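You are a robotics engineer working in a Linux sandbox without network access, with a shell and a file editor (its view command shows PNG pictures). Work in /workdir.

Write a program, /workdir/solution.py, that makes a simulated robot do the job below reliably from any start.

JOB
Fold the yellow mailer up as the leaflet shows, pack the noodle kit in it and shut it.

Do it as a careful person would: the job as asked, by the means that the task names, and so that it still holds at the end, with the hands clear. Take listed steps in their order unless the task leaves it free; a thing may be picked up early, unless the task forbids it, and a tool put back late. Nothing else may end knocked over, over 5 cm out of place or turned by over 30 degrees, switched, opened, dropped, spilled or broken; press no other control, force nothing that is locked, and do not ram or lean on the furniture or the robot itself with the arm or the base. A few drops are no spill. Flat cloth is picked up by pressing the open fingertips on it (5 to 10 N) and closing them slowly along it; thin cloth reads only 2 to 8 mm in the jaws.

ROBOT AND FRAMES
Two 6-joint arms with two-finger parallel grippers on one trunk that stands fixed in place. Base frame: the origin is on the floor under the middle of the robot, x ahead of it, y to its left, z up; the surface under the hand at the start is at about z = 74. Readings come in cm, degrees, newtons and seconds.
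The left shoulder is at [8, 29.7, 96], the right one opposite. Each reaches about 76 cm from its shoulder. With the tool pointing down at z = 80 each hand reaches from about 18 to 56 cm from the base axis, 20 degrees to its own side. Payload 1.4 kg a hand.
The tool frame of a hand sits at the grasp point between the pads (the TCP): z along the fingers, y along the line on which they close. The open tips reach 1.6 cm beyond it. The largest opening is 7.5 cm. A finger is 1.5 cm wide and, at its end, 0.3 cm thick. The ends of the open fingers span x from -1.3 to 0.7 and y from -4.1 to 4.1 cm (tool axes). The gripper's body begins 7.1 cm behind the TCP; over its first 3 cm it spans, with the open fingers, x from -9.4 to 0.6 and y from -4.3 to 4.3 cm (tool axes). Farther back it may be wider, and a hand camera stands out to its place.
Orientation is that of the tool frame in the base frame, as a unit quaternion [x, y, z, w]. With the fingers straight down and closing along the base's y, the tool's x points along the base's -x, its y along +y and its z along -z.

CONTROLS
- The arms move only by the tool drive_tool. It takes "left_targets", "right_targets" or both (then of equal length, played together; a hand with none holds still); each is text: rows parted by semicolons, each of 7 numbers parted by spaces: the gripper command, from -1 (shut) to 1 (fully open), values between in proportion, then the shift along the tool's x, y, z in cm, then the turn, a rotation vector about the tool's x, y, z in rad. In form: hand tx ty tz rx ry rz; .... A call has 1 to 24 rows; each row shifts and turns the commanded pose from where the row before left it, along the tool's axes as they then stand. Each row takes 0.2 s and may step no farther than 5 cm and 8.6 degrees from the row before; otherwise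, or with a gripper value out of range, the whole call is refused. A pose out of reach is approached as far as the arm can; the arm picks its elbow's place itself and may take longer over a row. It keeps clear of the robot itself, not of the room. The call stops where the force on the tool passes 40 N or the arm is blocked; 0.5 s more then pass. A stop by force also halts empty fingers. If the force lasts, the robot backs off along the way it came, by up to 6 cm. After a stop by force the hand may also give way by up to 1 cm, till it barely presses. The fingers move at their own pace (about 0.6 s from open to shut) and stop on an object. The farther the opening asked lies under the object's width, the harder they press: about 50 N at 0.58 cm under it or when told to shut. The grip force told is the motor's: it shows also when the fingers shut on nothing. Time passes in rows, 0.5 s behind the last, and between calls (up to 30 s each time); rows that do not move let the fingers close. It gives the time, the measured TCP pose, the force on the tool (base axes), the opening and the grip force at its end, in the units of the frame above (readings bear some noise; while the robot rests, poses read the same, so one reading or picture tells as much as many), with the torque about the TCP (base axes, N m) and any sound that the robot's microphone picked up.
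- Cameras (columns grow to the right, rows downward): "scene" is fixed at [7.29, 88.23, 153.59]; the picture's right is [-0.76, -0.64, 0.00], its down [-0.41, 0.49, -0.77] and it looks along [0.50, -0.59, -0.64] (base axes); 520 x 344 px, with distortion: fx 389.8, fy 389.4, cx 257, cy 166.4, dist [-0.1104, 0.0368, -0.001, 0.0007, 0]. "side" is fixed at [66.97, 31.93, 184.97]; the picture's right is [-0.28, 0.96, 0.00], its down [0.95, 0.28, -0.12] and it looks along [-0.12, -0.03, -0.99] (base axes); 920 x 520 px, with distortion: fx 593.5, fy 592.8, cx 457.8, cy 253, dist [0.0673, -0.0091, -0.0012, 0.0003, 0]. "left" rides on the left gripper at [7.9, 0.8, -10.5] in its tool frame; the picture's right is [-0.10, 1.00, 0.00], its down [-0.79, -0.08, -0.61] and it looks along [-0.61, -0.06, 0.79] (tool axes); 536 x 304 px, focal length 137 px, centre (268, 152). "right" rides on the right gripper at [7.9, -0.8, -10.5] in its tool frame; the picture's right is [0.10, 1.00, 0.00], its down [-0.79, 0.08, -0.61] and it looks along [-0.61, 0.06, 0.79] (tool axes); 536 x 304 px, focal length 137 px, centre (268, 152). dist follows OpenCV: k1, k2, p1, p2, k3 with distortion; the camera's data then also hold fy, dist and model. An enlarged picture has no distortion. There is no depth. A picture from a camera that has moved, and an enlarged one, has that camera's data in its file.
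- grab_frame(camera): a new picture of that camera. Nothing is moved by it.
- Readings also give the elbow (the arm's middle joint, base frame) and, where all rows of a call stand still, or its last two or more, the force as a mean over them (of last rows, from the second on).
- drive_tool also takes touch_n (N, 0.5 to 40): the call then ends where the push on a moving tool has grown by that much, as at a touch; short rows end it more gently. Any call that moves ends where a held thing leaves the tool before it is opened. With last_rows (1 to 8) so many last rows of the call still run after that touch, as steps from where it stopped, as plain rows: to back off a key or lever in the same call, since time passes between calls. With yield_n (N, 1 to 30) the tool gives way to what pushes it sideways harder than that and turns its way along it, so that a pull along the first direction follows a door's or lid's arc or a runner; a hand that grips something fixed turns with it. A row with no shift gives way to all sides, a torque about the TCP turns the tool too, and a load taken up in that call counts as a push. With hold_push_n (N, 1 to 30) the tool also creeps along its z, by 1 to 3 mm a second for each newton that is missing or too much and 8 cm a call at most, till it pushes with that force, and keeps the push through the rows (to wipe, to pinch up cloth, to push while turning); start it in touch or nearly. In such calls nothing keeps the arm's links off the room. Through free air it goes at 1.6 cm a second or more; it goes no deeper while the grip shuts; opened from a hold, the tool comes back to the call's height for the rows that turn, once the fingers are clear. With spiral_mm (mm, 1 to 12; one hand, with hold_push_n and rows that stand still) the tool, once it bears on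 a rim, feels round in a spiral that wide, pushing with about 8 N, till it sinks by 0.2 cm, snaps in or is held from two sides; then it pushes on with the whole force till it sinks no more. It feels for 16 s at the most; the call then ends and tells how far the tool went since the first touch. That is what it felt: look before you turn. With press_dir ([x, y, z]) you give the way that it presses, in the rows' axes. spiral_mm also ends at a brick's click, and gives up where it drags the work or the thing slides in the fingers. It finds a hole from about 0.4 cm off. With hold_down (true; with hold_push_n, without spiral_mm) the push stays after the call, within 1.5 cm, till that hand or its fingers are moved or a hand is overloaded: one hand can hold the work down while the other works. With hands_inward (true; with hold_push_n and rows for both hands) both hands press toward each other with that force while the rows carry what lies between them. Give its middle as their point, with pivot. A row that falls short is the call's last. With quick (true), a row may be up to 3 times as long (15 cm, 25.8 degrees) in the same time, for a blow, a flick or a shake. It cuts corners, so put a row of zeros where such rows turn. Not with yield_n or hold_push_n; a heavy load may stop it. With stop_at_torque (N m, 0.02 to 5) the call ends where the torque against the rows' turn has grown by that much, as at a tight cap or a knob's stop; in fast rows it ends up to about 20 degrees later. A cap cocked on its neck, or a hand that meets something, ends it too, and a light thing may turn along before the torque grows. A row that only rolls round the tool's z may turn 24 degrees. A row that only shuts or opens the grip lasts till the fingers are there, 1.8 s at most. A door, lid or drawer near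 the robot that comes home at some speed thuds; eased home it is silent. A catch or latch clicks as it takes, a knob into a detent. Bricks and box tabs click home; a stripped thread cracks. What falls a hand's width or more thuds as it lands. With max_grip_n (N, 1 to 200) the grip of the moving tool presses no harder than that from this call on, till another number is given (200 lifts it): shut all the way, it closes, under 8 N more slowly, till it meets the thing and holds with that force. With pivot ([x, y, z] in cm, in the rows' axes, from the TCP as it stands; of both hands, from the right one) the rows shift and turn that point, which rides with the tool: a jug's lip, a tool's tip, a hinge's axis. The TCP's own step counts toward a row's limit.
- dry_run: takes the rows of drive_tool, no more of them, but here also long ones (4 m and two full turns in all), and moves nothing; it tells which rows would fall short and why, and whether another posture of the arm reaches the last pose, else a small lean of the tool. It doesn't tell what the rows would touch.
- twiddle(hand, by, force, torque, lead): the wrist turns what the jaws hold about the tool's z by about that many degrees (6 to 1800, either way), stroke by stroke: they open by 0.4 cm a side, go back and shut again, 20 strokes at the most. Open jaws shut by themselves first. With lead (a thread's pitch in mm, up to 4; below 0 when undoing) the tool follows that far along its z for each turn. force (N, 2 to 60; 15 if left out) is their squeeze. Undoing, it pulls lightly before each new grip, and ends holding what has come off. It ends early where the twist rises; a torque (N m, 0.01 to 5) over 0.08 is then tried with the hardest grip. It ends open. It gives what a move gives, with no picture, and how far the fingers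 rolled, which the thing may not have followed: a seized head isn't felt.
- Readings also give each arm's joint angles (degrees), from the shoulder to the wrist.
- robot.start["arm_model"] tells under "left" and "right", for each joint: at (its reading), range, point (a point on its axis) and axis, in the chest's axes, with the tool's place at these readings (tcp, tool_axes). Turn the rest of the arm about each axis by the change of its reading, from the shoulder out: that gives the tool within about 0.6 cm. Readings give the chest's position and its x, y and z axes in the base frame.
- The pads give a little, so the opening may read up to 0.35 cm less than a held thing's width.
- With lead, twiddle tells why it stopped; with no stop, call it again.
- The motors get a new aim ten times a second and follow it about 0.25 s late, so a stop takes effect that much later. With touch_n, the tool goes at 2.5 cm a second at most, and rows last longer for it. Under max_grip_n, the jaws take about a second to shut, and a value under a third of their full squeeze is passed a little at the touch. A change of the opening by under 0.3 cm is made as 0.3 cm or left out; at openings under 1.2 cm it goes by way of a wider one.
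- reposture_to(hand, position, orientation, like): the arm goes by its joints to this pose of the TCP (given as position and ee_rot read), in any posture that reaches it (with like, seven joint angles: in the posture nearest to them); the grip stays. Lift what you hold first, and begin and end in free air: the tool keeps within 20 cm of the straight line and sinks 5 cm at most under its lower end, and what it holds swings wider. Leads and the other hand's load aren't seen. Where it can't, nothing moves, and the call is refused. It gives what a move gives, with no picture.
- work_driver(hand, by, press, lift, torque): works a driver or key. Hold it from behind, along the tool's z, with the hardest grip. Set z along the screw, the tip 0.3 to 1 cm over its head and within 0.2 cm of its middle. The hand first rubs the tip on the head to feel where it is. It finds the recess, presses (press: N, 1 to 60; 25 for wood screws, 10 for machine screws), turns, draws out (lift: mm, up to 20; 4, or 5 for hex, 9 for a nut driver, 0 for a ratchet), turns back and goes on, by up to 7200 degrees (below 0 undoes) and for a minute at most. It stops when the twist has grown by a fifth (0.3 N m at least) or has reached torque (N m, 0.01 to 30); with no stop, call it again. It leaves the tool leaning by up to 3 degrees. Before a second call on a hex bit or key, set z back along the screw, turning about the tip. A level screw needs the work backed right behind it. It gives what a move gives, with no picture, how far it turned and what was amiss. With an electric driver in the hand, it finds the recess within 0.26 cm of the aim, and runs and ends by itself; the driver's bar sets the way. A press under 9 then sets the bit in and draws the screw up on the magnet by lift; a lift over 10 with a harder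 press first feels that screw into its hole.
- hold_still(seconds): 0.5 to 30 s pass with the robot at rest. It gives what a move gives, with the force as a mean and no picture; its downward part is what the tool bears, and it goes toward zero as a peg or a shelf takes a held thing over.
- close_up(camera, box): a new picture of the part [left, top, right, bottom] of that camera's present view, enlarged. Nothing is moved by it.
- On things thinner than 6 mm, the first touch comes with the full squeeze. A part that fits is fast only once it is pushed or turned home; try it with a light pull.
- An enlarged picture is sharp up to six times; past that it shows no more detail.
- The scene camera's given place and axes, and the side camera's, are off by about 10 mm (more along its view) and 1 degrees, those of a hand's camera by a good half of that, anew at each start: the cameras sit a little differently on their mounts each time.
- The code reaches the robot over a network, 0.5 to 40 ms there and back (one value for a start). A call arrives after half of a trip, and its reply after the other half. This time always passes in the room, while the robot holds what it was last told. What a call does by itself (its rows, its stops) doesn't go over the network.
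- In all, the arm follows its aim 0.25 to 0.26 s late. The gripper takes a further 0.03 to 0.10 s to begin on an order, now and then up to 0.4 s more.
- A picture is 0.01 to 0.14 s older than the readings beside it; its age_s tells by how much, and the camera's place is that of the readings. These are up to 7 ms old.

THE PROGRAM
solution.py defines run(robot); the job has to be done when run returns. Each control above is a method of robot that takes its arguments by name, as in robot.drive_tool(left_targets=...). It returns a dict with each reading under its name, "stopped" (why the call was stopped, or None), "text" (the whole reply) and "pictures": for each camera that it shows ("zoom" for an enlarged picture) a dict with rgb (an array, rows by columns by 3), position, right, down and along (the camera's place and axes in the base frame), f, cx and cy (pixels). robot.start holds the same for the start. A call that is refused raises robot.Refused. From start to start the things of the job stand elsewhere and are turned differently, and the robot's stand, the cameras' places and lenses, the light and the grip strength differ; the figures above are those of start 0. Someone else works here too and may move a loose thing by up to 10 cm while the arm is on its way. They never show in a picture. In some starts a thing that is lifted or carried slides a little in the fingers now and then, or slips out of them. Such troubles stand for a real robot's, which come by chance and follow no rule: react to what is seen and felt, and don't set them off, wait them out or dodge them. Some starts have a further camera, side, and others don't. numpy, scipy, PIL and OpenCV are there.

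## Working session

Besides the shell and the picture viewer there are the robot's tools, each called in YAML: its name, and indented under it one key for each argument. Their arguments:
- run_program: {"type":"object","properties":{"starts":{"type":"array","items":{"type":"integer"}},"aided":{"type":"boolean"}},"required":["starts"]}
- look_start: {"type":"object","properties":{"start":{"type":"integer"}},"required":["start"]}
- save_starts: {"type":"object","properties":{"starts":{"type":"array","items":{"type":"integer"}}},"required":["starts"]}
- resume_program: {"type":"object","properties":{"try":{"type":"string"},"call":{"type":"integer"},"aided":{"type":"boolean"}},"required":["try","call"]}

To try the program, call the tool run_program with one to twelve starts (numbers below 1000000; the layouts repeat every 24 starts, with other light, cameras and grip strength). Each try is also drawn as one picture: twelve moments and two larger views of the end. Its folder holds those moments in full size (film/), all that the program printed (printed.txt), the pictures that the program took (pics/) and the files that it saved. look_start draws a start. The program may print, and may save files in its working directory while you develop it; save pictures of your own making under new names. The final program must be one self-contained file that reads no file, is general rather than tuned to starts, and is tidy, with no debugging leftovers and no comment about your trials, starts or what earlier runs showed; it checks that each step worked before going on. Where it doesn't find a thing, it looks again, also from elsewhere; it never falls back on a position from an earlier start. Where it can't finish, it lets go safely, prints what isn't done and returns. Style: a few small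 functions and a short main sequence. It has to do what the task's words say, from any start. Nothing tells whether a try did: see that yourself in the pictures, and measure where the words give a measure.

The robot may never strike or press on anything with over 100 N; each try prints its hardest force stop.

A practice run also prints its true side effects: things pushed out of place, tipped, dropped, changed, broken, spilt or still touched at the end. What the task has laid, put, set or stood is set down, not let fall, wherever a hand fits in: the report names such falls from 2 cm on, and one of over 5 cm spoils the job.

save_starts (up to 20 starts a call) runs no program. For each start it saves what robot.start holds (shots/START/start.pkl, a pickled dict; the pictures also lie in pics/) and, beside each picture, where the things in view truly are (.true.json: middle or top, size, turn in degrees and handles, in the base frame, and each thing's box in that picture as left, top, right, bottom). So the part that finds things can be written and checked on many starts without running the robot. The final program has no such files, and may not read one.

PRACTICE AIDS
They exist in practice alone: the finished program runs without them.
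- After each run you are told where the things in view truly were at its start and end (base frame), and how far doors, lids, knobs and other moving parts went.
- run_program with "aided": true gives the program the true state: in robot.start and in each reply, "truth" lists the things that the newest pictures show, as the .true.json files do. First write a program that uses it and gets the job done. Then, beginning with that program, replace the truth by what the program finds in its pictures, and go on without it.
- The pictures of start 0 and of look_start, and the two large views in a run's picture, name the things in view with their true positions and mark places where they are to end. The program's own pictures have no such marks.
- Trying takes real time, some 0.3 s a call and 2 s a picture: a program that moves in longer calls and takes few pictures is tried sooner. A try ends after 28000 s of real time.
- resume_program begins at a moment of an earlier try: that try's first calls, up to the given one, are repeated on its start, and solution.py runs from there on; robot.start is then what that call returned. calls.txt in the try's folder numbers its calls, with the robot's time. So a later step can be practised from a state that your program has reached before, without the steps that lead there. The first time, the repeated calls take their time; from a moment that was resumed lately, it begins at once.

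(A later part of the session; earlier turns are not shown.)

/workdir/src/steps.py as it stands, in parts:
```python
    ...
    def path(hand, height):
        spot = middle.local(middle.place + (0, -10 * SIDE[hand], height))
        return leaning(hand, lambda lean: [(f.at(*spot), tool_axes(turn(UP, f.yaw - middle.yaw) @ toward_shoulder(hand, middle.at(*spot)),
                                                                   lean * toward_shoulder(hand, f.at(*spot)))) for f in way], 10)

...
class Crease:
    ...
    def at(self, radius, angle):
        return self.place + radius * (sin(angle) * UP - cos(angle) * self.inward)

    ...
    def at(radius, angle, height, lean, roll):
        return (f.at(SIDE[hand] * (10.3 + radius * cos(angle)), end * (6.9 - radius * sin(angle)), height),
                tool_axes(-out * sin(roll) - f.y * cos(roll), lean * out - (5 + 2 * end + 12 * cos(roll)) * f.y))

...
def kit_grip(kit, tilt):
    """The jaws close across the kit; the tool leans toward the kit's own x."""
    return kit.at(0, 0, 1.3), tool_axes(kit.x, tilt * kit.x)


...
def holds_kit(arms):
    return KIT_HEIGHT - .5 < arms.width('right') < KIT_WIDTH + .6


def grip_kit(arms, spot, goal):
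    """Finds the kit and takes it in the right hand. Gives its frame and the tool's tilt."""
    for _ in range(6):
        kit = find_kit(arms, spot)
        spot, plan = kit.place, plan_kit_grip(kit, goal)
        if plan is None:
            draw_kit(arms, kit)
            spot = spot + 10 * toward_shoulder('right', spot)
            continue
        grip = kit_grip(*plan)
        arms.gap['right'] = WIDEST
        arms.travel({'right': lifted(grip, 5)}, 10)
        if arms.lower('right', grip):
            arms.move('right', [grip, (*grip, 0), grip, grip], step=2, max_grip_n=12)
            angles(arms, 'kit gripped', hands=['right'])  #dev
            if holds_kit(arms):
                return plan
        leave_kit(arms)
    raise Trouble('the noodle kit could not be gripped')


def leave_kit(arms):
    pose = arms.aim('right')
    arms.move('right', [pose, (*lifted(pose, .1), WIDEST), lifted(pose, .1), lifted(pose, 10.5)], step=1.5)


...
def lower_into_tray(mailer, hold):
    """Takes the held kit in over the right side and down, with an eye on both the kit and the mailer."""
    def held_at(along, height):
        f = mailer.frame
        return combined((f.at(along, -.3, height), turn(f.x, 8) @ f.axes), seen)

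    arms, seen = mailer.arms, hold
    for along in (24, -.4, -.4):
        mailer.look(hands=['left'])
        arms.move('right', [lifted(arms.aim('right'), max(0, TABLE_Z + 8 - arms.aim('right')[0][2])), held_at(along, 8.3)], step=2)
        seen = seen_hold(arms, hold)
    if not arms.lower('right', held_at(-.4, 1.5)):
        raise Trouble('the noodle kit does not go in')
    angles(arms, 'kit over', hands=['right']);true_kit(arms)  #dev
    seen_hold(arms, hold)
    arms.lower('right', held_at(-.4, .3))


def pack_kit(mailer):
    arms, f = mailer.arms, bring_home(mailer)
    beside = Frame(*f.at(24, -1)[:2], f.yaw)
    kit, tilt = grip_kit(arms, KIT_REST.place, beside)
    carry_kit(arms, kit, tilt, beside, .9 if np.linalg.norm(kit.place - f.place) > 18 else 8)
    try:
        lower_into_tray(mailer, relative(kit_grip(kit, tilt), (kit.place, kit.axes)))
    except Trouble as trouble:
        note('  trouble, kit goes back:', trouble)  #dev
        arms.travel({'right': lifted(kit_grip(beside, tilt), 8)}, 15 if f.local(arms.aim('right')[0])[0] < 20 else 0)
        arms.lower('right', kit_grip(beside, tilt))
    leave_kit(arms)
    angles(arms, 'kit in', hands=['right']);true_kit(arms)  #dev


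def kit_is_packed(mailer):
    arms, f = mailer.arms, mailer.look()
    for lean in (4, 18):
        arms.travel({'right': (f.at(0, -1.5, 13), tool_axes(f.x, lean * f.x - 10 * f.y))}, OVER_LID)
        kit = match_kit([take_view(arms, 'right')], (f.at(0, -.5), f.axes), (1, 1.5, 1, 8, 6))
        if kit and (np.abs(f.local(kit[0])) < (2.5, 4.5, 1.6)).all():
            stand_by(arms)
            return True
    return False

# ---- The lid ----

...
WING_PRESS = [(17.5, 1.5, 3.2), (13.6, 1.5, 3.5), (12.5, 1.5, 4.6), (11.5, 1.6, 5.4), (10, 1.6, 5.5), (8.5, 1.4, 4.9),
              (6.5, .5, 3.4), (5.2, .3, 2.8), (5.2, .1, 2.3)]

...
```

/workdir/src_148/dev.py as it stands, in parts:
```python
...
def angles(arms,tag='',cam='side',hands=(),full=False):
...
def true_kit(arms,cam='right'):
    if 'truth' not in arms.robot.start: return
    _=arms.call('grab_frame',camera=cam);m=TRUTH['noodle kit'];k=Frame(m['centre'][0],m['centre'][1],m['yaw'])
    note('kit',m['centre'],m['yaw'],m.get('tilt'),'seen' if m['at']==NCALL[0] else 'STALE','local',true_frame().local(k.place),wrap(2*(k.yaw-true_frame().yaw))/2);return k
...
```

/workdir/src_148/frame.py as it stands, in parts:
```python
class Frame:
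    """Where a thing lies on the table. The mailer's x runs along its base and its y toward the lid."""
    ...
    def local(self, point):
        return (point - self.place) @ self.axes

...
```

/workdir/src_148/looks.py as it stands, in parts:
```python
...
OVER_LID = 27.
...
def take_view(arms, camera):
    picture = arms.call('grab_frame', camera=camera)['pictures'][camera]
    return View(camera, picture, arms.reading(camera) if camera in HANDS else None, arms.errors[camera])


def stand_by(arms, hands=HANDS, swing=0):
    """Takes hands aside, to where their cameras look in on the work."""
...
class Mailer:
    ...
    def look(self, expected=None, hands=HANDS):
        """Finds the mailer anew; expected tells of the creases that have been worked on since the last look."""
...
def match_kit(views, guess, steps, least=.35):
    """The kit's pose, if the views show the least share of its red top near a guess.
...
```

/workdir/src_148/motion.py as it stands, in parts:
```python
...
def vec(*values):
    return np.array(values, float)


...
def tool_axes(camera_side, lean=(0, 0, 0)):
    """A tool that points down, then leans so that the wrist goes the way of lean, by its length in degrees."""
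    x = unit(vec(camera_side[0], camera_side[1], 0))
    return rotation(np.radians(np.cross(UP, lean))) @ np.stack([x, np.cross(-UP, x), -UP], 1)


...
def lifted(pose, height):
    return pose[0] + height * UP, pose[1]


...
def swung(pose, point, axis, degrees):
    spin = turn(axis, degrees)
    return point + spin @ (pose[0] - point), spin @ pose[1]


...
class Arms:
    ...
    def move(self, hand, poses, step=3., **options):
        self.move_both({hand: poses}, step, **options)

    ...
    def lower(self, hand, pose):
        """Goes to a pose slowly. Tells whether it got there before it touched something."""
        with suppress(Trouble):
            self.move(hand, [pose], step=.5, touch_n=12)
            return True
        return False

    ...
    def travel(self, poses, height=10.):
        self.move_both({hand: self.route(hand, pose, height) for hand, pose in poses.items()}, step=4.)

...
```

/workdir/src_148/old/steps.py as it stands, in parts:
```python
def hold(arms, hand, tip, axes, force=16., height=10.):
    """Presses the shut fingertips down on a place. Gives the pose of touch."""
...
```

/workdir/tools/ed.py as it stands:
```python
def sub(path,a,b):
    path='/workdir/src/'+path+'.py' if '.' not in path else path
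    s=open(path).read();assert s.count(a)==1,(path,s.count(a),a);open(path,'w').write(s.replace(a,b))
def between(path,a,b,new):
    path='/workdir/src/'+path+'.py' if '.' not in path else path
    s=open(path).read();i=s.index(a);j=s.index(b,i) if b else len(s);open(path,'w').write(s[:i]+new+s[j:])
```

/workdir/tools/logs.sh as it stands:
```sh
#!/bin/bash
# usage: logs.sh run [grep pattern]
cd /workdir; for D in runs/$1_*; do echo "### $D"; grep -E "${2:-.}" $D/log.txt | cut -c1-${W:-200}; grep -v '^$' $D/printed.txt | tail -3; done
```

```bash
cd /workdir && W=170 tools/logs.sh 149 'trouble|TROUBLE|Traceback|CAUGHT|!#.*(leant|force|thud|blocked)'
```

```text
### runs/149_start20
The noodle kit is packed and the mailer is shut.
### runs/149_start22
  !#513 stopped in row 3 (right hand): the force on the tool changed by as much as was asked; the commanded pose now lies on the row's line, as far along as the tool got
The noodle kit is packed and the mailer is shut.
### runs/149_start23
  !#314  the right forearm leant on something, up to 4 N
  !#611 stopped in row 3 (right hand): the force on the tool changed by as much as was asked; the commanded pose now lies on the row's line, as far along as the tool got
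The noodle kit is packed and the mailer is shut.
### runs/149_start26
The noodle kit is packed and the mailer is shut.
### runs/149_start31
  trouble, kit goes back: the noodle kit has slipped
The noodle kit is packed and the mailer is shut.
### runs/149_start36
#592 CAUGHT: tu=114  | l(-22.7 2.6 19.2) lag(0.2 0.0 -0.2) F(0 1 0) w7.45 | r(1.1 -4.0 8.9) lag(1.4 -1.9 -2.2) F(2 -0 7) w4.69
  trouble in not folded: lid, tuck a hand got caught
#614 CAUGHT: tu=116  | l(-23.1 1.8 19.2) lag(0.2 0.0 -0.2) F(-0 -0 1) w7.45 | r(1.0 -4.8 9.5) lag(0.9 -1.2 -2.3) F(-0 1 5) w3.55
  trouble in not folded: lid, tuck a hand got caught
#636 CAUGHT: tu=109  | l(-22.7 1.9 19.2) lag(0.2 -0.0 -0.2) F(-0 -1 -0) w7.45 | r(0.9 -5.4 9.7) lag(0.8 -2.0 -3.0) F(1 2 7) w3.50
  trouble in not folded: lid, tuck a hand got caught
#658 CAUGHT: tu=109  | l(-22.4 1.8 19.2) lag(0.2 -0.1 -0.2) F(-0 0 -1) w7.45 | r(1.0 -5.2 9.6) lag(0.6 -1.6 -2.5) F(1 3 6) w3.77
  trouble in not folded: lid, tuck a hand got caught
TROUBLE not folded: lid, tuck
The job is not finished; not folded: lid, tuck.
### runs/149_start37
The noodle kit is packed and the mailer is shut.
### runs/149_start38
The noodle kit is packed and the mailer is shut.
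### runs/149_start41
The noodle kit is packed and the mailer is shut.
### runs/149_start42
The noodle kit is packed and the mailer is shut.
### runs/149_start48
  trouble in the noodle kit is in the way there was nothing to touch under the hand
The noodle kit is packed and the mailer is shut.
### runs/149_start49
  trouble, kit goes back: the noodle kit has slipped
The noodle kit is packed and the mailer is shut.
```

```bash
cd /workdir && for d in runs/149_start{36,38,48,37,20}; do echo $d; awk '/== right side/{p=1} /== pack/{p=0} p' $d/log.txt | grep -v "^==" | cut -c1-150; done
```

```text
runs/149_start36
#483 KIT [ 66.8 -24.9  75.9] 6 fit [-0.2 -0.5  0.   0.  -6.1] score 3182/3699 err [0.1 0.1 0. ] 0 tilt 0
#487 kit gripped:  | r(25.6 23.9 1.4) lag(0.0 0.0 -0.1) F(0 -2 1) w5.59
#490 LOOK 0.80 (42.0 0.3 -90) err(-0.4 -0.0 -0.8) ba=85/90 LBea=84/90? Lri=95/88 Lsi=96/90 Lwi=0/-4 li=5/-0 RBea=85/90? RFea=96/90? Rli=97/92
#492 KIT [ 41.3 -22.9  83.6] -89 fit [-1.1  0.  -0.4  4.6  0. ] score 2621/4184 err [-0.1  1.1 -0.4] 0 tilt 7
#494 LOOK 0.79 (42.0 0.3 -90) err(-0.4 0.0 -0.7) ba=85/90 LBea=83/90? Lri=95/88 Lsi=96/90 Lwi=0/-4 li=5/-0 RBea=85/90? RFea=96/90? Rli=97/92
#496 KIT [41.3 -0.4 84.1] -90 fit [ 0.1  0.  -0.2  1.1  0. ] score 2798/4685 err [-0.2  0.1  0. ] 0 tilt 9
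#498 LOOK 0.73 (42.0 0.3 -90) err(-0.4 -0.0 -0.7) ba=85/90 LBea=82/90? Lri=95/88 Lsi=96/90 Lwi=0/-4 li=6/-0 RBea=85/90? RFea=96/90? Rli=97/92
#500 KIT [41.2  1.5 83.6] -89 fit [-1.1  0.  -0.3  5.2  0. ] score 2496/4209 err [-0.2  1.1 -0.2] 0 tilt 8
#502 kit over:  | r(0.7 -1.4 3.2) lag(-0.1 0.5 -0.0) F(1 -1 -1) w5.59
kit [41.2, -0.7, 77.7] 90.00 9 seen local [ 0.98 -1.22  0.  ] -1.00
#504 KIT [40.9 -1.  77.8] -91 fit [ 0.6  0.  -0.1  0.   0. ] score 4271/4385 err [-0.3 -0.3  0.1] -1 tilt 9
#507 kit in: M(42.0 0.3 -90 0)  | r(0.4 -0.6 12.3) lag(0.1 0.1 0.2) F(-0 -1 -0) w7.50
kit [41.2, -0.6, 76.1] 90.00 0 seen local [ 0.9 -0.8  0. ] 0.00
#512 LOOK 0.88 (41.8 0.3 -90) err(-0.2 -0.0 -0.1) ba=85/90 LBea=81/90? Lri=95/88 Lsi=97/90 Lwi=0/-4 li=5/-0 RBea=85/90? RFea=96/90? Rli=97/92
#514 KIT [41.3 -0.4 75.7] -90 fit [ 0.6  0.  -0.2  1.6 -0. ] score 3596/3673 err [ 0.1  0.2 -0.4] 0 tilt 0
runs/149_start38
#546 KIT [ 66.5 -25.3  75.9] 5 fit [ 1.  -1.   0.   0.   4.8] score 3070/3825 err [ 0.5 -0.2  0. ] 0 tilt 0
#550 kit gripped:  | r(25.6 23.7 1.5) lag(-0.0 -0.0 -0.2) F(-0 -1 2) w5.59
#553 LOOK 0.94 (42.3 0.1 -90) err(-0.1 0.2 -1.0) Lsi=98/90 li=4/-1
#555 KIT [ 41.6 -23.7  83.6] -89 fit [-0.6  0.  -0.3  4.2  0. ] score 3666/4447 err [0.1 0.6 0. ] 1 tilt 7
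#557 LOOK 0.96 (42.3 0.1 -90) err(-0.1 0.2 -0.8) Lsi=97/90 li=4/-1
#559 KIT [41.6  0.4 84.1] -90 fit [-0.6  0.  -0.4  3.6  0. ] score 3780/4294 err [-0.   0.8  0.1] 0 tilt 9
#561 LOOK 0.89 (42.3 0.1 -90) err(-0.1 0.2 -0.7) LFea=85/90? Lsi=96/90 li=4/-1
#563 KIT [41.6  0.2 83.8] -90 fit [-0.5  0.  -0.4  3.1  0. ] score 3838/4258 err [0.1 0.7 0. ] 0 tilt 9
#565 kit over:  | r(0.1 -0.7 3.2) lag(-0.3 0.1 0.1) F(-0 -1 -1) w5.59
kit [41.6, -0.5, 77.3] 90.00 9 seen local [ 0.39 -0.81  0.  ] -1.00
#567 KIT [41.6 -1.1 77.8] -90 fit [ 1.  0. -0. -0.  0.] score 4089/4333 err [-0.  -0.6  0.5] 0 tilt 9
#570 kit in: M(42.0 0.2 -91 0)  | r(0.2 -0.2 12.4) lag(-0.1 -0.0 0.1) F(-1 -1 -1) w7.50
kit [41.6, -0.3, 76.1] 90.00 0 seen local [ 0.51 -0.39  0.  ] 1.00
#575 LOOK 1.00 (42.0 0.4 -91) err(0.0 0.2 0.3) LFea=85/90 Lsi=98/90 li=4/-0
#577 KIT [41.7 -0.3 76.5] -90 fit [ 0.7  0.2  0.6 -0.3  0.2] score 3645/3791 err [0.1 0.  0.4] 0 tilt 0
runs/149_start48
  !posture #536 right [ 6.7 60.   0.  29.4 70.2 98.2 40.3] [ 7. 60. 30. 70.  8. 40.]
#537 KIT [ 65.9 -24.8  75.9] 2 fit [0.4 1.  0.  0.  1.9] score 3089/3731 err [-0.1 -0.2  0. ] 1 tilt 0
#541 kit gripped:  | r(25.3 23.1 1.3) lag(0.1 -0.3 -0.0) F(-0 1 -0) w5.58
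#544 LOOK 1.06 (42.5 0.2 -90) err(-0.2 0.1 -0.8) LFea=84/90? RBea=97/90? Rri=83/88
#546 KIT [ 42.2 -24.5  83.8] -90 fit [ 0.5  0.  -0.1 -0.5  0. ] score 2802/3265 err [-0.1 -0.6  0. ] 0 tilt 8
#548 LOOK 1.06 (42.5 0.2 -90) err(-0.2 0.1 -0.8) LFea=84/90? RBea=97/90? Rri=82/88
#550 KIT [42.3  0.7 84.1] -90 fit [ 0.3  0.  -0.1  0.3  0. ] score 2841/3230 err [-0.1 -0.2  0.1] 0 tilt 8
#552 LOOK 1.02 (42.5 0.2 -90) err(-0.2 0.1 -0.8) LFea=84/90? RBea=97/90? Rri=82/88
#554 KIT [42.3  0.4 84.2] -90 fit [0.5 0.  0.  0.5 0. ] score 2763/3407 err [-0.1 -0.3  0.3] 0 tilt 8
#556 kit over:  | r(-1.0 -0.5 2.8) lag(-0.1 -0.2 -0.0) F(1 1 -1) w5.58
kit [42.4, 0.8, 77.2] -90.00 8 seen local [-0.71 -0.29  0.  ] -1.00
#558 KIT [42.2  1.4 77.1] -90 fit [-0.3  0.  -0.3  1.5  0. ] score 2830/3035 err [-0.2  0.6 -0.1] 0 tilt 8
#561 kit in: M(42.4 0.3 -90 0) fr=89  | r(-0.9 0.1 12.0) lag(0.1 -0.5 0.1) F(-1 -0 -1) w7.49
kit [42.4, 0.9, 76.1] -90.00 0 seen local [-0.6  0.   0. ] 0.00
#566 LOOK 1.14 (42.3 0.3 -90) err(-0.1 0.0 -0.3) LFea=84/90 RBea=97/90? Rri=81/88
#568 KIT [42.5  1.  75.9] -90 fit [-0.7  0.7 -0.   1.9 -0.1] score 2627/2760 err [ 0.1  0.1 -0.2] 0 tilt 0
runs/149_start37
#467 KIT [ 67.  -24.9  75.9] 5 fit [ 3.  -0.6  0.   0.   5.4] score 1932/3316 err [0.1 0.1 0. ] 0 tilt 0
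#471 kit gripped:  | r(24.8 25.1 1.5) lag(0.1 0.1 -0.2) F(0 0 0) w5.60
#474 LOOK 0.94 (41.7 0.0 -91) err(-0.1 0.0 -0.6) ba=86/90 LBea=81/90? Lsi=95/90 Lwi=0/-4 li=5/-1 RFea=96/90? Rli=97/92
#476 KIT [ 40.7 -23.3  83.9] -90 fit [-0.9  0.  -0.2  3.8  0. ] score 1534/3323 err [ 0.1  0.5 -0.1] 1 tilt 7
#478 LOOK 0.93 (41.7 0.0 -90) err(-0.1 0.0 -0.5) ba=85/90 fr=94/90 LBea=80/90? Lsi=95/90 Lwi=0/-4 li=5/-1 RFea=96/90? Rli=97/92
#480 KIT [40.9  0.3 84.2] -90 fit [-0.6  0.  -0.2  2.8  0. ] score 2767/3342 err [-0.   0.4  0.1] 1 tilt 8
#482 LOOK 0.82 (41.6 0.0 -90) err(-0.2 0.0 -0.4) ba=85/90 LBea=79/90? Lsi=94/90 Lwi=0/-4 li=6/-1 RFea=96/90? Rli=97/92
#484 KIT [40.9  0.6 83.9] -91 fit [-0.9  0.  -0.3  3.2  0. ] score 2776/3241 err [-0.   0.7 -0. ] 0 tilt 8
#486 kit over:  | r(0.6 -1.1 3.2) lag(-0.2 0.4 -0.0) F(0 -0 -1) w5.60
kit [40.6, -0.4, 77.5] 89.00 8 seen local [ 0.4 -1.2  0. ] -1.00
#488 KIT [40.7 -0.5 77.5] -91 fit [-0.1  0.  -0.2  1.3  0. ] score 3063/3415 err [ 0.1 -0.1  0. ] 0 tilt 8
#491 kit in: M(41.0 -0.1 -93 0)  | r(0.3 -0.0 12.5) lag(0.0 0.1 -0.0) F(-0 1 -1) w7.49
kit [40.4, -0.4, 76.1] 87.00 0 seen local [ 0.33 -0.58  0.  ] 0.00
#496 LOOK 1.05 (40.8 0.0 -93) err(-0.2 0.1 0.0) ba=86/90 fr=93/89 LBea=80/90? Lsi=95/90 Lwi=0/-4 li=5/-0 RFea=96/90? Rli=97/92
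#498 KIT [40.3 -0.6 76.2] -93 fit [ 0.6 -0.   0.3  1.6  0.3] score 2847/3408 err [-0.1 -0.2  0.1] 0 tilt 0
runs/149_start20
#478 KIT [ 66.9 -25.1  75.9] 5 fit [-0.1  0.7  0.   0.   5.4] score 2798/3336 err [ 0.2 -0.1  0. ] 0 tilt 0
#482 kit gripped:  | r(26.2 24.3 1.2) lag(-0.3 0.2 0.1) F(-0 -3 0) w5.59
#485 LOOK 0.81 (42.1 0.3 -90) err(0.1 -0.1 -0.6) LBea=82/90? LFea=85/90? Lri=94/88 Lsi=52/90
#487 KIT [ 41.2 -23.6  83.7] -90 fit [-0.3  0.  -0.1  1.   0. ] score 2808/3040 err [ 0.   0.1 -0.2] 0 tilt 7
#489 LOOK 0.81 (42.1 0.3 -90) err(0.1 -0.1 -0.6) LBea=81/90? LFea=84/90? Lri=94/88 Lsi=52/90 RFea=86/90?
#491 KIT [41.2  0.6 83.7] -90 fit [-0.4  0.  -0.   1.3  0. ] score 2878/3048 err [-0.   0.1 -0.1] -1 tilt 7
#493 LOOK 0.78 (41.9 0.3 -90) err(-0.1 -0.1 -0.9) LBea=80/90? LFea=83/90? Lri=94/88 Lsi=52/90 li=4/-0 RFea=86/90?
#495 KIT [41.1  0.5 83.7] -90 fit [-0.4  0.  -0.   1.   0. ] score 2892/3022 err [-0.1  0.2 -0. ] 0 tilt 8
#497 kit over:  | r(0.4 -0.9 2.5) lag(-0.3 0.4 0.3) F(-0 1 -1) w5.59
kit [41.1, 0.3, 77.1] -90.00 8 seen local [ 0.08 -0.9   0.  ] -1.00
#499 KIT [41.   0.5 76.9] -90 fit [-0.5  0.  -0.1  0.2  0. ] score 2238/2673 err [-0.1  0.2 -0.2] 0 tilt 8
#502 kit in: M(41.1 0.3 -93 0)  | r(-0.1 0.4 11.7) lag(0.1 -0.0 0.4) F(-0 0 -1) w7.50
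kit [40.9, 0.3, 76.1] -91.00 0 seen local [ 0.01 -0.2   0.  ] 2.00
#507 LOOK 0.91 (41.1 0.1 -93) err(-0.0 -0.2 0.0) LBea=80/90 LFea=84/90 Lri=94/88 Lsi=52/90 RFea=85/90? Rli=97/93
#509 KIT [41.   0.1 75.8] -91 fit [-0.   0.4 -0.1  1.7  1.9] score 2791/3097 err [ 0.1 -0.2 -0.3] 0 tilt 0
```

```bash
cd /workdir && grep -n "def match_kit" -A48 src/vision.py src/looks.py | cut -d- -f2- | cut -c1-170; grep -n "def find_kit" -A40 src/looks.py | cut -c1-170
```

```text
src/looks.py:116:def match_kit(views, guess, steps, least=.35):
117-    """The kit's pose, if the views show the least share of its red top near a guess.
118-    The guess is shifted, pitched and turned by about the given steps."""
119-    def pose(values):
120-        return combined(guess, (values[:3], rotation(np.radians((0, *values[3:])))))
121-
122-    def faces(values, half):
123-        place, axes = combined(pose(values), (np.zeros(3), turn(UP, half)))
124-        return [face @ axes.T + place for face in kit_faces()]
125-
126-    def likeness(values, half):
127-        *red, stripe = faces(values, half)
128-        return cover(views, 'red', red) + cover(views, 'stripe', [stripe])
129-
130-    fits = [(climb(partial(likeness, half=half), np.zeros(5), steps), half) for half in (0, 180)]
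131-    values, half = max(fits, key=lambda found: likeness(*found))
132-    top = faces(values, half)[:1]
133-    area = sum((view.drawn(top, 'red') & view.plain).sum() for view in views)
134-    compare_kit(pose(values), values, cover(views, 'red', top), area, abs(likeness(*fits[0]) - likeness(*fits[1])))  #dev
135-    return pose(values) if cover(views, 'red', top) > 100 + least * area else None
136-
137-
138-def look_at_kit(arms, spot):
139-    """Looks at a place from two sides with the right hand."""
140-    views = []
141-    for swing, height in (40, OVER_LID), (-40, 12):
142-        side = turn(UP, swing) @ toward_shoulder('right', spot)
143-        poses_at = lambda lean: [backed((spot + 2 * UP, tool_axes(side, 12 * side + lean * toward_shoulder('right', spot))), 16)]
144-        arms.travel({'right': leaning('right', poses_at)[0]}, height)
145-        views.append(take_view(arms, 'right'))
146-    return views
147-
148-
149-def spot_kit(views, middle, span):
150-    """The kit's frame, if the views show it lying within a span of a place."""
151-    near = search(views, 'red', kit_faces()[:1], *(at + np.arange(-span, span, 1.5) for at in middle[:2]), range(0, 180, 12))
152-    kit = match_kit(views, (near.at(0, KIT_STRIPE * KIT_WIDTH / 2), near.axes), (2, 2, 0, 0, 10))
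153-    return kit and Frame(*kit[0][:2], np.degrees(np.arctan2(kit[1][1, 0], kit[1][0, 0])))
154-
155-
156-def find_kit(arms, spot):
157-    """Finds the kit from close by: near the place where it should be, or else anywhere on the table."""
158-    for place in (spot, vec(45, -25, TABLE_Z), vec(65, -22, TABLE_Z), vec(38, -5, TABLE_Z)):
159-        views = look_at_kit(arms, place)
160-        kit = spot_kit(views, place, 15) or spot_kit(views + [take_view(arms, 'scene'), take_view(arms, 'left')], (52, -10), 33)
161-        for _ in range(3):
162-            if kit is None:
163-                break
164-            if np.linalg.norm(kit.place - place) < 6:
156:def find_kit(arms, spot):
157-    """Finds the kit from close by: near the place where it should be, or else anywhere on the table."""
158-    for place in (spot, vec(45, -25, TABLE_Z), vec(65, -22, TABLE_Z), vec(38, -5, TABLE_Z)):
159-        views = look_at_kit(arms, place)
160-        kit = spot_kit(views, place, 15) or spot_kit(views + [take_view(arms, 'scene'), take_view(arms, 'left')], (52, -10), 33)
161-        for _ in range(3):
162-            if kit is None:
163-                break
164-            if np.linalg.norm(kit.place - place) < 6:
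165-                return kit
166-            place = kit.place
167-            kit = spot_kit(look_at_kit(arms, place), place, 15)
168-    raise Trouble('the noodle kit was not found')
```

```bash
cd /workdir && for d in runs/14[0-9]_*; do [ -f $d/log.txt ] && grep -A1 " kit in:" $d/log.txt | grep "^kit" | tail -1 | sed 's/.*local \[ *//' | awk '{printf "%s,%s ", $1,$2}'; done; echo; grep -n "def stand_by" -A25 src/looks.py; grep -n "class Mailer" -A75 src/looks.py
```

```text
0.91,-0.17 0.34,-0.68 1.1,0.18 0.32,-0.59 -0.66,-0.55 -0.2,0. 0.8,-0.4 0.2,-0.5 0.7,-0.3 3.77,1.97 0.32,-0.59 0.42,-0.69 0.4,-0.3 0.11,-0.3 0.31,-0.29 8.05,13.8 0.01,-0.4 0.02,-0.5 -0.58,-0.24 -0.7,-0.5 0.21,-0.19 0.61,-0.29 0.42,-0.49 0.41,-0.19 0.41,0.49 -0.41,-0.69 -0.19,-0.21 -0.1,-0. -0.1,0.2 0.32,-0.28 -0.39,-0.31 0.,0. -0.51,-0.39 -0.4,-0.01 0.3,-0.3 0.11,-0.6 0.34,-0.68 0.11,-0.4 -0.39,-0.31 0.01,-0.2 0.12,-0.29 -0.08,-0.5 0.04,-0.7 -0.3,0.1 0.9,-0.8 0.33,-0.58 0.51,-0.39 0.33,-0.48 0.31,-0.69 -0.6,0. -0.17,-0.91 
23:def stand_by(arms, hands=HANDS, swing=0):
24-    """Takes hands aside, to where their cameras look in on the work."""
25-    def pose(side):
26-        out = vec(-sin(swing), -side * cos(swing), 0)
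27-        return vec(45, 0, TABLE_Z + 19) + 23 * out, tool_axes(turn(UP, -20 * side) @ out, 40 * out), WIDEST
28-
29-    poses = {hand: pose(SIDE[hand]) for hand in hands if np.linalg.norm(arms.aim(hand)[0] - pose(SIDE[hand])[0]) > .5}
30-    if poses:
31-        arms.travel(poses, OVER_LID)
32-    for hand in poses:
33-        if np.linalg.norm(arms.lag(hand)) > .6:
34-            note('  afresh', hand, arms.lag(hand))  #dev
35-            arms.command_afresh(hand)
36-
37-
38-def survey_poses(hand, target, count=12):
39-    """Poses from which a hand's camera sees a place, as unlike in their joints as can be."""
40-    dice, side, poses = np.random.default_rng(0), -SIDE[hand], []
41-    for x, y, z, roll, lean, way in dice.uniform((30, -10, 10, 0, 0, 0), (47, 24, 16, 360, 62, 360), (4000, 6)):
42-        tip, axes = vec(x, side * y, TABLE_Z + z), tool_axes((cos(roll), sin(roll)), lean * vec(cos(way), sin(way), 0))
43-        camera, gaze, wrist = tip + axes @ (7.9, 0, -12.1), axes @ (-.61, 0, .79), tip - axes @ WRIST_TO_TIP
44-        if (camera[2] > TABLE_Z + 14 and gaze[2] < -.35 and gaze @ unit(target - camera) > .6 and wrist[0] > 24
45-                and side * wrist[1] > -8 and slack(hand, (tip, axes)) > 8):
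46-            poses.append((tip, axes))
47-    angles, chosen = np.array([joints(hand, pose) for pose in poses]), [0]
48-    while len(chosen) < count:
76:class Mailer:
77-    """Where the mailer lies and how far its creases are folded."""
78-
79-    def __init__(self, arms, frame):
80-        self.arms, self.frame, self.folds = arms, frame, {}
81-
82-    def look(self, expected=None, hands=HANDS):
83-        """Finds the mailer anew; expected tells of the creases that have been worked on since the last look."""
84-        for swing in SWINGS:
85-            stand_by(self.arms, hands, swing)
86-            views = [take_view(self.arms, camera) for camera in ('scene', *hands)]
87-            if (self.match(views, self.frame, expected or {})
88-                    or self.match(views, search_mailer(views, {**self.folds, **(expected or {})}), expected or {})):
89-                return self.frame
90-        raise Trouble('the mailer is not to be made out')
91-
92-    def match(self, views, frame, expected):
93-        folds = {**self.folds, **expected}
94-
95-        def faces(place, changes):
96-            return Frame(*place).carry(mailer_faces({**folds, **changes}))
97-
98-        def likeness(name, angle):
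99-            shape = faces(place, {name: angle})
100-            return (cover(views, 'yellow', shape) + 2 * sum(view.inner_edges(shape) for view in views)
101-                    - (1 if 'wing' in name else 5) * min(30, abs(angle - expected[name])))
102-
103-        place = *frame.place[:2], frame.yaw
104-        for _ in range(2):
105-            for name in expected:
106-                folds[name] = max(range(-30, 116, 5), key=lambda angle: likeness(name, angle))
107-            place = climb(lambda trial: cover(views, 'yellow', faces(trial, {})), place, (1.5, 1.5, 6))
108-        values, share = fit(views, 'yellow', lambda v: Frame(*v[:3]).carry(mailer_faces(dict(zip(folds, v[3:])))),
109-                            (*place, *folds.values()), (1, 1, 3) + (2,) * len(folds), (7, 4, 3))
110-        compare(self.arms, values, folds, share);keep(self, views, expected)  #dev
111-        if share > .7:
112-            self.frame, self.folds = Frame(*values[:3]), dict(zip(folds, values[3:]))
113-        return share > .7
114-
115-
116-def match_kit(views, guess, steps, least=.35):
117-    """The kit's pose, if the views show the least share of its red top near a guess.
118-    The guess is shifted, pitched and turned by about the given steps."""
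119-    def pose(values):
120-        return combined(guess, (values[:3], rotation(np.radians((0, *values[3:])))))
121-
122-    def faces(values, half):
123-        place, axes = combined(pose(values), (np.zeros(3), turn(UP, half)))
124-        return [face @ axes.T + place for face in kit_faces()]
125-
126-    def likeness(values, half):
127-        *red, stripe = faces(values, half)
128-        return cover(views, 'red', red) + cover(views, 'stripe', [stripe])
129-
130-    fits = [(climb(partial(likeness, half=half), np.zeros(5), steps), half) for half in (0, 180)]
131-    values, half = max(fits, key=lambda found: likeness(*found))
132-    top = faces(values, half)[:1]
133-    area = sum((view.drawn(top, 'red') & view.plain).sum() for view in views)
134-    compare_kit(pose(values), values, cover(views, 'red', top), area, abs(likeness(*fits[0]) - likeness(*fits[1])))  #dev
135-    return pose(values) if cover(views, 'red', top) > 100 + least * area else None
136-
137-
138-def look_at_kit(arms, spot):
139-    """Looks at a place from two sides with the right hand."""
140-    views = []
141-    for swing, height in (40, OVER_LID), (-40, 12):
142-        side = turn(UP, swing) @ toward_shoulder('right', spot)
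143-        poses_at = lambda lean: [backed((spot + 2 * UP, tool_axes(side, 12 * side + lean * toward_shoulder('right', spot))), 16)]
144-        arms.travel({'right': leaning('right', poses_at)[0]}, height)
145-        views.append(take_view(arms, 'right'))
146-    return views
147-
148-
149-def spot_kit(views, middle, span):
150-    """The kit's frame, if the views show it lying within a span of a place."""
151-    near = search(views, 'red', kit_faces()[:1], *(at + np.arange(-span, span, 1.5) for at in middle[:2]), range(0, 180, 12))
```

```bash
cd /workdir && python3 - <<'E'
import sys;sys.path.insert(0,'tools')
from ed import *
sub('steps',"(6.5, .5, 3.4), (5.2, .3, 2.8), (5.2, .1, 2.3)]","(6.5, .5, 3.5), (5.2, .3, 3.2), (5.2, .1, 2.7)]")
sub('steps','''def pack_kit(mailer):
''','''def seen_in_tray(mailer):
    """The kit's place in the mailer's frame, if it is seen to lie in the tray."""
    arms, f = mailer.arms, mailer.look()
    for lean in (4, 18):
        arms.travel({'right': (f.at(0, -1.5, 13), tool_axes(f.x, lean * f.x - 10 * f.y))}, OVER_LID)
        kit = match_kit([take_view(arms, 'right')], (f.at(0, -.5), f.axes), (1, 1.5, 1, 8, 6))
        if kit and (np.abs(f.local(kit[0])) < (2.5, 4.5, 1.6)).all():
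            return tuple(f.local(kit[0])[:2])
    return None


def centre_kit(mailer):
    """Shifts a kit that lies toward one side of the tray to the middle, so that a wing can pass either end."""
    def grip(along, height):
        kit = Frame(*f.at(along, place[1])[:2], f.yaw)
        return lifted(swung(kit_grip(kit, 25), kit.place, f.x, 8), height)

    arms, place, f = mailer.arms, seen_in_tray(mailer), mailer.frame
    if place and abs(place[0]) > .5:
        arms.move('right', [grip(place[0], 7)])
        if shut_on_kit(arms, grip(place[0], .3)):
            arms.move('right', [grip(place[0], 1.2), grip(0, 1.2)], step=.5)
            arms.lower('right', grip(0, .3))
        leave_kit(arms)
        angles(arms, 'kit centred', hands=['right']);true_kit(arms)  #dev


def pack_kit(mailer):
''')
between('steps','''    angles(arms, 'kit in', hands=['right']);true_kit(arms)  #dev
''','''# ---- The lid ----''','''    angles(arms, 'kit in', hands=['right']);true_kit(arms)  #dev
    centre_kit(mailer)


def kit_is_packed(mailer):
    place = seen_in_tray(mailer)
    stand_by(mailer.arms)
    return place is not None


''') if False else None
E
cat tools/ed.py
```

```text
def sub(path,a,b):
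    path='/workdir/src/'+path+'.py' if '.' not in path else path
    s=open(path).read();assert s.count(a)==1,(path,s.count(a),a);open(path,'w').write(s.replace(a,b))
def between(path,a,b,new):
    path='/workdir/src/'+path+'.py' if '.' not in path else path
    s=open(path).read();i=s.index(a);j=s.index(b,i) if b else len(s);open(path,'w').write(s[:i]+new+s[j:])
```

```bash
cd /workdir && python3 - <<'E'
import sys;sys.path.insert(0,'tools')
from ed import *
between('steps','''    angles(arms, 'kit in', hands=['right']);true_kit(arms)  #dev
''','''# ---- The lid ----''','''    angles(arms, 'kit in', hands=['right']);true_kit(arms)  #dev
    centre_kit(mailer)


def kit_is_packed(mailer):
    place = seen_in_tray(mailer)
    stand_by(mailer.arms)
    return place is not None


''')
sub('steps','''def grip_kit(arms, spot, goal):''','''def shut_on_kit(arms, grip):
    """Lowers the open jaws round the kit and shuts them gently. Tells whether they hold it."""
    if not arms.lower('right', grip):
        return False
    arms.move('right', [grip, (*grip, 0), grip, grip], step=2, max_grip_n=12)
    angles(arms, 'kit gripped', hands=['right'])  #dev
    return holds_kit(arms)


def grip_kit(arms, spot, goal):''')
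sub('steps','''        if arms.lower('right', grip):
            arms.move('right', [grip, (*grip, 0), grip, grip], step=2, max_grip_n=12)
            angles(arms, 'kit gripped', hands=['right'])  #dev
            if holds_kit(arms):
                return plan
''','''        if shut_on_kit(arms, grip):
            return plan
''')
sub('steps','''    arms, seen = mailer.arms, hold
    for along in (24, -.4, -.4):''','''    arms, seen = mailer.arms, hold
    seen_hold = lambda arms, hold: skewed(globals()['seen_hold'](arms, hold), arms)  #dev
    for along in (24, -.4, -.4):''')
E
cat > exp.py <<'E'
TRIES=4
SKEW=.8
def skewed(hold,arms):
    s=1 if int(arms.robot.start['left_position'][0]*100)%2 else -1
    return hold[0]+vec(SKEW*s,0,0),hold[1]
E
sed -n '/^def seen_in_tray/,/^# ---- The lid/p' src/steps.py; ./mk.sh none
```

```text
def seen_in_tray(mailer):
    """The kit's place in the mailer's frame, if it is seen to lie in the tray."""
    arms, f = mailer.arms, mailer.look()
    for lean in (4, 18):
        arms.travel({'right': (f.at(0, -1.5, 13), tool_axes(f.x, lean * f.x - 10 * f.y))}, OVER_LID)
        kit = match_kit([take_view(arms, 'right')], (f.at(0, -.5), f.axes), (1, 1.5, 1, 8, 6))
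        if kit and (np.abs(f.local(kit[0])) < (2.5, 4.5, 1.6)).all():
            return tuple(f.local(kit[0])[:2])
    return None


def centre_kit(mailer):
    """Shifts a kit that lies toward one side of the tray to the middle, so that a wing can pass either end."""
    def grip(along, height):
        kit = Frame(*f.at(along, place[1])[:2], f.yaw)
        return lifted(swung(kit_grip(kit, 25), kit.place, f.x, 8), height)

    arms, place, f = mailer.arms, seen_in_tray(mailer), mailer.frame
    if place and abs(place[0]) > .5:
        arms.move('right', [grip(place[0], 7)])
        if shut_on_kit(arms, grip(place[0], .3)):
            arms.move('right', [grip(place[0], 1.2), grip(0, 1.2)], step=.5)
            arms.lower('right', grip(0, .3))
        leave_kit(arms)
        angles(arms, 'kit centred', hands=['right']);true_kit(arms)  #dev


def pack_kit(mailer):
    arms, f = mailer.arms, bring_home(mailer)
    beside = Frame(*f.at(24, -1)[:2], f.yaw)
    kit, tilt = grip_kit(arms, KIT_REST.place, beside)
    carry_kit(arms, kit, tilt, beside, .9 if np.linalg.norm(kit.place - f.place) > 18 else 8)
    try:
        lower_into_tray(mailer, relative(kit_grip(kit, tilt), (kit.place, kit.axes)))
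    except Trouble as trouble:
        note('  trouble, kit goes back:', trouble)  #dev
        arms.travel({'right': lifted(kit_grip(beside, tilt), 8)}, 15 if f.local(arms.aim('right')[0])[0] < 20 else 0)
        arms.lower('right', kit_grip(beside, tilt))
    leave_kit(arms)
    angles(arms, 'kit in', hands=['right']);true_kit(arms)  #dev
    centre_kit(mailer)


def kit_is_packed(mailer):
    place = seen_in_tray(mailer)
    stand_by(mailer.arms)
    return place is not None


# ---- The lid ----
```

run_program:
  starts: [36,38,22,0,3,5,9,11,13,15,17,19]
  aided: true

```text
start 36: the program ran to its end; ended at 1122 s after 634 calls; force stops 0; side effects: none; picture: runs/150_start36/film.png
truly, at the start (base frame, cm): yellow mailer middle [47.0, 31.4, 74.1], turned 19.0 degrees; noodle kit middle [46.6, -10.5, 75.9], turned 66.0 degrees; yellow mailer inside top [46.9, 31.8, 74.2], turned 19.0 degrees; yellow mailer left outer wall middle [34.1, 27.1, 74.1], turned to 0.0 degrees (shut 90.0, open 0.0); yellow mailer left back ear middle [31.4, 36.2, 74.1], turned to 0.0 degrees (shut 90.0, open 0.0); yellow mailer left wall top middle [30.9, 26.0, 74.1], turned to 0.0 degrees (shut 90.0, open 0.0); yellow mailer left inner wall middle [27.8, 24.9, 74.1], turned to 0.0 degrees (shut 90.0, open 0.0); yellow mailer back wall middle [43.9, 40.6, 74.1], turned to -0.0 degrees (shut 90.0, open 0.0); yellow mailer left front ear middle [37.5, 18.1, 74.1], turned to -0.0 degrees (shut 90.0, open 0.0); yellow mailer left lid wing middle [29.3, 46.1, 74.1], turned to 0.0 degrees (shut 90.0, open 0.0); yellow mailer front wall middle [50.1, 22.3, 74.1], turned to 0.0 degrees (shut 90.0, open 0.0); yellow mailer lid middle [40.9, 49.7, 74.1],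 turned to 0.0 degrees (shut 90.0, open 0.0); yellow mailer right back ear middle [56.6, 44.7, 74.1], turned to 0.0 degrees (shut 90.0, open 0.0); yellow mailer right outer wall middle [60.0, 35.8, 74.1], turned to 0.0 degrees (shut 90.0, open 0.0); yellow mailer tuck flap middle [37.9, 58.5, 74.1], turned to -0.0 degrees (shut 90.0, open 0.0); yellow mailer right front ear middle [62.7, 26.6, 74.1], turned to -0.0 degrees (shut 90.0, open 0.0)
truly, at the end (base frame, cm): yellow mailer middle [43.4, 0.6, 74.1], turned -88.0 degrees; noodle kit middle [42.9, 0.1, 76.1], turned 93.0 degrees; yellow mailer left wall top middle [43.0, 10.9, 80.3], turned to 87.3 degrees (shut 90.0, open 0.0); yellow mailer right wall top middle [43.8, -9.8, 80.3], turned to 87.8 degrees (shut 90.0, open 0.0); yellow mailer left outer wall middle [43.0, 11.2, 77.2], turned to 89.6 degrees (shut 90.0, open 0.0); yellow mailer left lid wing middle [43.0, 10.3, 77.7], turned to 91.3 degrees (shut 90.0, open 0.0); yellow mailer left inner wall middle [43.0, 10.7, 77.3], turned to 92.0 degrees (shut 90.0, open 0.0); yellow mailer right outer wall middle [43.8, -10.0, 77.2], turned to 89.6 degrees (shut 90.0, open 0.0); yellow mailer right lid wing middle [43.7, -9.2, 77.7], turned to 90.0 degrees (shut 90.0, open 0.0); yellow mailer right inner wall middle [43.8, -9.5, 77.3], turned to 91.5 degrees (shut 90.0, open 0.0); yellow mailer lid middle [43.5, 0.6, 80.1], turned to 91.5 degrees (shut 90.0, open 0.0); yellow mailer back wall middle [50.0, 0.8, 77.2], turned to 90.3 degrees (shut 90.0, open 0.0); yellow mailer tuck flap middle [37.0, 0.3, 77.1], turned to 88.1 degrees (shut 90.0, open 0.0); yellow mailer front wall middle [36.8, 0.3, 77.2], turned to 89.4 degrees (shut 90.0, open 0.0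)
truly, parts that move: yellow mailer left outer wall turns from 90 (shut) to 0 (open) degrees: 0 at the start, 0 to 90.4 on the way, 89.6 at the end; yellow mailer left back ear turns from 90 (shut) to 0 (open) degrees: 0 at the start, -21.7 to 145.7 on the way, 89.6 at the end; yellow mailer left wall top turns from 90 (shut) to 0 (open) degrees: 0 at the start, 0 to 102.8 on the way, 87.3 at the end; yellow mailer left inner wall turns from 90 (shut) to 0 (open) degrees: 0 at the start, 0 to 107.6 on the way, 92 at the end; yellow mailer back wall turns from 90 (shut) to 0 (open) degrees: -0 at the start, -0 to 147 on the way, 90.3 at the end; yellow mailer left front ear turns from 90 (shut) to 0 (open) degrees: -0 at the start, -0 to 152.6 on the way, 89.6 at the end; yellow mailer left lid wing turns from 90 (shut) to 0 (open) degrees: 0 at the start, -17.3 to 153.9 on the way, 91.3 at the end; yellow mailer front wall turns from 90 (shut) to 0 (open) degrees: 0 at the start, -0.1 to 128.8 on the way, 89.4 at the end
The noodle kit is packed and the mailer is shut.

start 38: the program ran to its end; ended at 1236 s after 689 calls; force stops 0; side effects: none; picture: runs/150_start38/film.png
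truly, at the start (base frame, cm): yellow mailer middle [46.1, 30.4, 74.1], turned -142.0 degrees; noodle kit middle [44.3, -13.4, 75.9], turned -52.0 degrees; yellow mailer inside top [46.4, 30.1, 74.2], turned -142.0 degrees; yellow mailer right front ear middle [29.8, 29.8, 74.1], turned to -0.0 degrees (shut 90.0, open 0.0); yellow mailer right wall top middle [32.6, 20.0, 74.1], turned to 0.0 degrees (shut 90.0, open 0.0); yellow mailer right outer wall middle [35.3, 22.0, 74.1], turned to 0.0 degrees (shut 90.0, open 0.0); yellow mailer right inner wall middle [30.0, 18.0, 74.1], turned to 0.0 degrees (shut 90.0, open 0.0); yellow mailer front wall middle [40.2, 38.1, 74.1], turned to 0.0 degrees (shut 90.0, open 0.0); yellow mailer right back ear middle [41.4, 14.7, 74.1], turned to 0.0 degrees (shut 90.0, open 0.0); yellow mailer right lid wing middle [48.5, 7.6, 74.1], turned to 0.0 degrees (shut 90.0, open 0.0); yellow mailer back wall middle [52.1, 22.7, 74.1], turned to -0.0 degrees (shut 90.0, open 0.0); yellow mailer left front ear middle [50.8, 46.1, 74.1], turned to -0.0 degrees (shut 90.0, open 0.0); yellow mailer left outer wall middle [57.0, 38.8, 74.1], turned to 0.0 degrees (shut 90.0, open 0.0); yellow mailer lid middle [57.9, 15.2, 74.1], turned to 0.0 degrees (shut 90.0, open 0.0); yellow mailer left wall top middle [59.6, 40.8, 74.1], turned to 0.0 degrees (shut 90.0, open 0.0); yellow mailer tuck flap middle [63.6, 7.8, 74.1], turned to -0.0 degrees (shut 90.0, open 0.0)
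truly, at the end (base frame, cm): yellow mailer middle [43.4, -0.1, 74.1], turned -89.0 degrees; noodle kit middle [42.7, 0.2, 76.1], turned 91.0 degrees; yellow mailer left wall top middle [43.3, 10.3, 80.3], turned to 86.9 degrees (shut 90.0, open 0.0); yellow mailer right wall top middle [43.5, -10.4, 80.3], turned to 88.7 degrees (shut 90.0, open 0.0); yellow mailer left outer wall middle [43.3, 10.5, 77.2], turned to 89.6 degrees (shut 90.0, open 0.0); yellow mailer left lid wing middle [43.2, 9.7, 77.7], turned to 89.5 degrees (shut 90.0, open 0.0); yellow mailer right outer wall middle [43.5, -10.7, 77.2], turned to 89.6 degrees (shut 90.0, open 0.0); yellow mailer left inner wall middle [43.3, 10.0, 77.3], turned to 92.4 degrees (shut 90.0, open 0.0); yellow mailer right lid wing middle [43.4, -9.8, 77.7], turned to 90.1 degrees (shut 90.0, open 0.0); yellow mailer right inner wall middle [43.5, -10.2, 77.3], turned to 90.7 degrees (shut 90.0, open 0.0); yellow mailer lid middle [43.5, -0.1, 80.1], turned to 91.5 degrees (shut 90.0, open 0.0); yellow mailer back wall middle [50.0, 0.0, 77.2], turned to 90.3 degrees (shut 90.0, open 0.0); yellow mailer tuck flap middle [37.0, -0.1, 77.1], turned to 88.1 degrees (shut 90.0, open 0.0); yellow mailer front wall middle [36.8, -0.1, 77.2], turned to 89.4 degrees (shut 90.0, open 0.0)
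truly, parts that move: yellow mailer right front ear turns from 90 (shut) to 0 (open) degrees: -0 at the start, -14 to 151.8 on the way, 89.6 at the end; yellow mailer right wall top turns from 90 (shut) to 0 (open) degrees: 0 at the start, -0.8 to 103.6 on the way, 88.7 at the end; yellow mailer right outer wall turns from 90 (shut) to 0 (open) degrees: 0 at the start, 0 to 90.4 on the way, 89.6 at the end; yellow mailer right inner wall turns from 90 (shut) to 0 (open) degrees: 0 at the start, -0.9 to 99.7 on the way, 90.7 at the end; yellow mailer front wall turns from 90 (shut) to 0 (open) degrees: 0 at the start, 0 to 144.9 on the way, 89.4 at the end; yellow mailer right back ear turns from 90 (shut) to 0 (open) degrees: 0 at the start, -22.3 to 156.8 on the way, 89.6 at the end; yellow mailer right lid wing turns from 90 (shut) to 0 (open) degrees: 0 at the start, -17.1 to 152 on the way, 90.1 at the end; yellow mailer back wall turns from 90 (shut) to 0 (open) degrees: -0 at the start, -0 to 147.3 on the way, 90.3 at the end
The noodle kit is packed and the mailer is shut.

start 22: the program ran to its end; ended at 1138 s after 633 calls; force stops 0; side effects: none; picture: runs/150_start22/film.png
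truly, at the start (base frame, cm): yellow mailer middle [35.2, 12.1, 74.1], turned -93.0 degrees; noodle kit middle [42.1, -12.8, 76.0], turned 96.0 degrees; yellow mailer inside top [35.6, 12.1, 74.2], turned -93.0 degrees; yellow mailer front wall middle [25.5, 12.6, 74.1], turned to 0.0 degrees (shut 90.0, open 0.0); yellow mailer left front ear middle [26.3, 25.9, 74.1], turned to 0.0 degrees (shut 90.0, open 0.0); yellow mailer left outer wall middle [35.8, 25.8, 74.1], turned to 0.0 degrees (shut 90.0, open 0.0); yellow mailer left wall top middle [36.0, 29.1, 74.1], turned to 0.0 degrees (shut 90.0, open 0.0); yellow mailer left inner wall middle [36.2, 32.4, 74.1], turned to 0.0 degrees (shut 90.0, open 0.0); yellow mailer back wall middle [44.9, 11.7, 74.1], turned to 0.0 degrees (shut 90.0, open 0.0); yellow mailer left back ear middle [45.4, 24.9, 74.1], turned to 0.0 degrees (shut 90.0, open 0.0); yellow mailer right front ear middle [25.0, -0.7, 74.1], turned to -0.0 degrees (shut 90.0, open 0.0); yellow mailer right outer wall middle [34.5, -1.6, 74.1], turned to 0.0 degrees (shut 90.0, open 0.0); yellow mailer right wall top middle [34.4, -4.9, 74.1], turned to -0.0 degrees (shut 90.0, open 0.0); yellow mailer right back ear middle [44.1, -1.6, 74.1], turned to -0.0 degrees (shut 90.0, open 0.0); yellow mailer right inner wall middle [34.2, -8.2, 74.1], turned to -0.0 degrees (shut 90.0, open 0.0); yellow mailer lid middle [54.5, 11.2, 74.1], turned to 0.0 degrees (shut 90.0, open 0.0)
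truly, at the end (base frame, cm): yellow mailer middle [42.7, 0.4, 74.1], turned -90.0 degrees; noodle kit middle [42.2, 0.0, 76.1], turned 92.0 degrees; yellow mailer inside top [43.1, 0.4, 74.2], turned -90.0 degrees; yellow mailer left wall top middle [42.7, 10.8, 80.3], turned to 87.6 degrees (shut 90.0, open 0.0); yellow mailer right wall top middle [42.8, -9.9, 80.3], turned to 87.2 degrees (shut 90.0, open 0.0); yellow mailer left outer wall middle [42.7, 11.0, 77.2], turned to 89.6 degrees (shut 90.0, open 0.0); yellow mailer left lid wing middle [42.6, 10.2, 77.7], turned to 90.7 degrees (shut 90.0, open 0.0); yellow mailer left inner wall middle [42.7, 10.5, 77.3], turned to 91.7 degrees (shut 90.0, open 0.0); yellow mailer right outer wall middle [42.8, -10.2, 77.2], turned to 89.6 degrees (shut 90.0, open 0.0); yellow mailer right lid wing middle [42.7, -9.2, 77.7], turned to 91.4 degrees (shut 90.0, open 0.0); yellow mailer right inner wall middle [42.8, -9.6, 77.3], turned to 92.1 degrees (shut 90.0, open 0.0); yellow mailer lid middle [42.8, 0.4, 80.1], turned to 91.4 degrees (shut 90.0, open 0.0); yellow mailer tuck flap middle [36.3, 0.4, 77.1], turned to 88.1 degrees (shut 90.0, open 0.0); yellow mailer front wall middle [36.1, 0.4, 77.2], turned to 89.4 degrees (shut 90.0, open 0.0)
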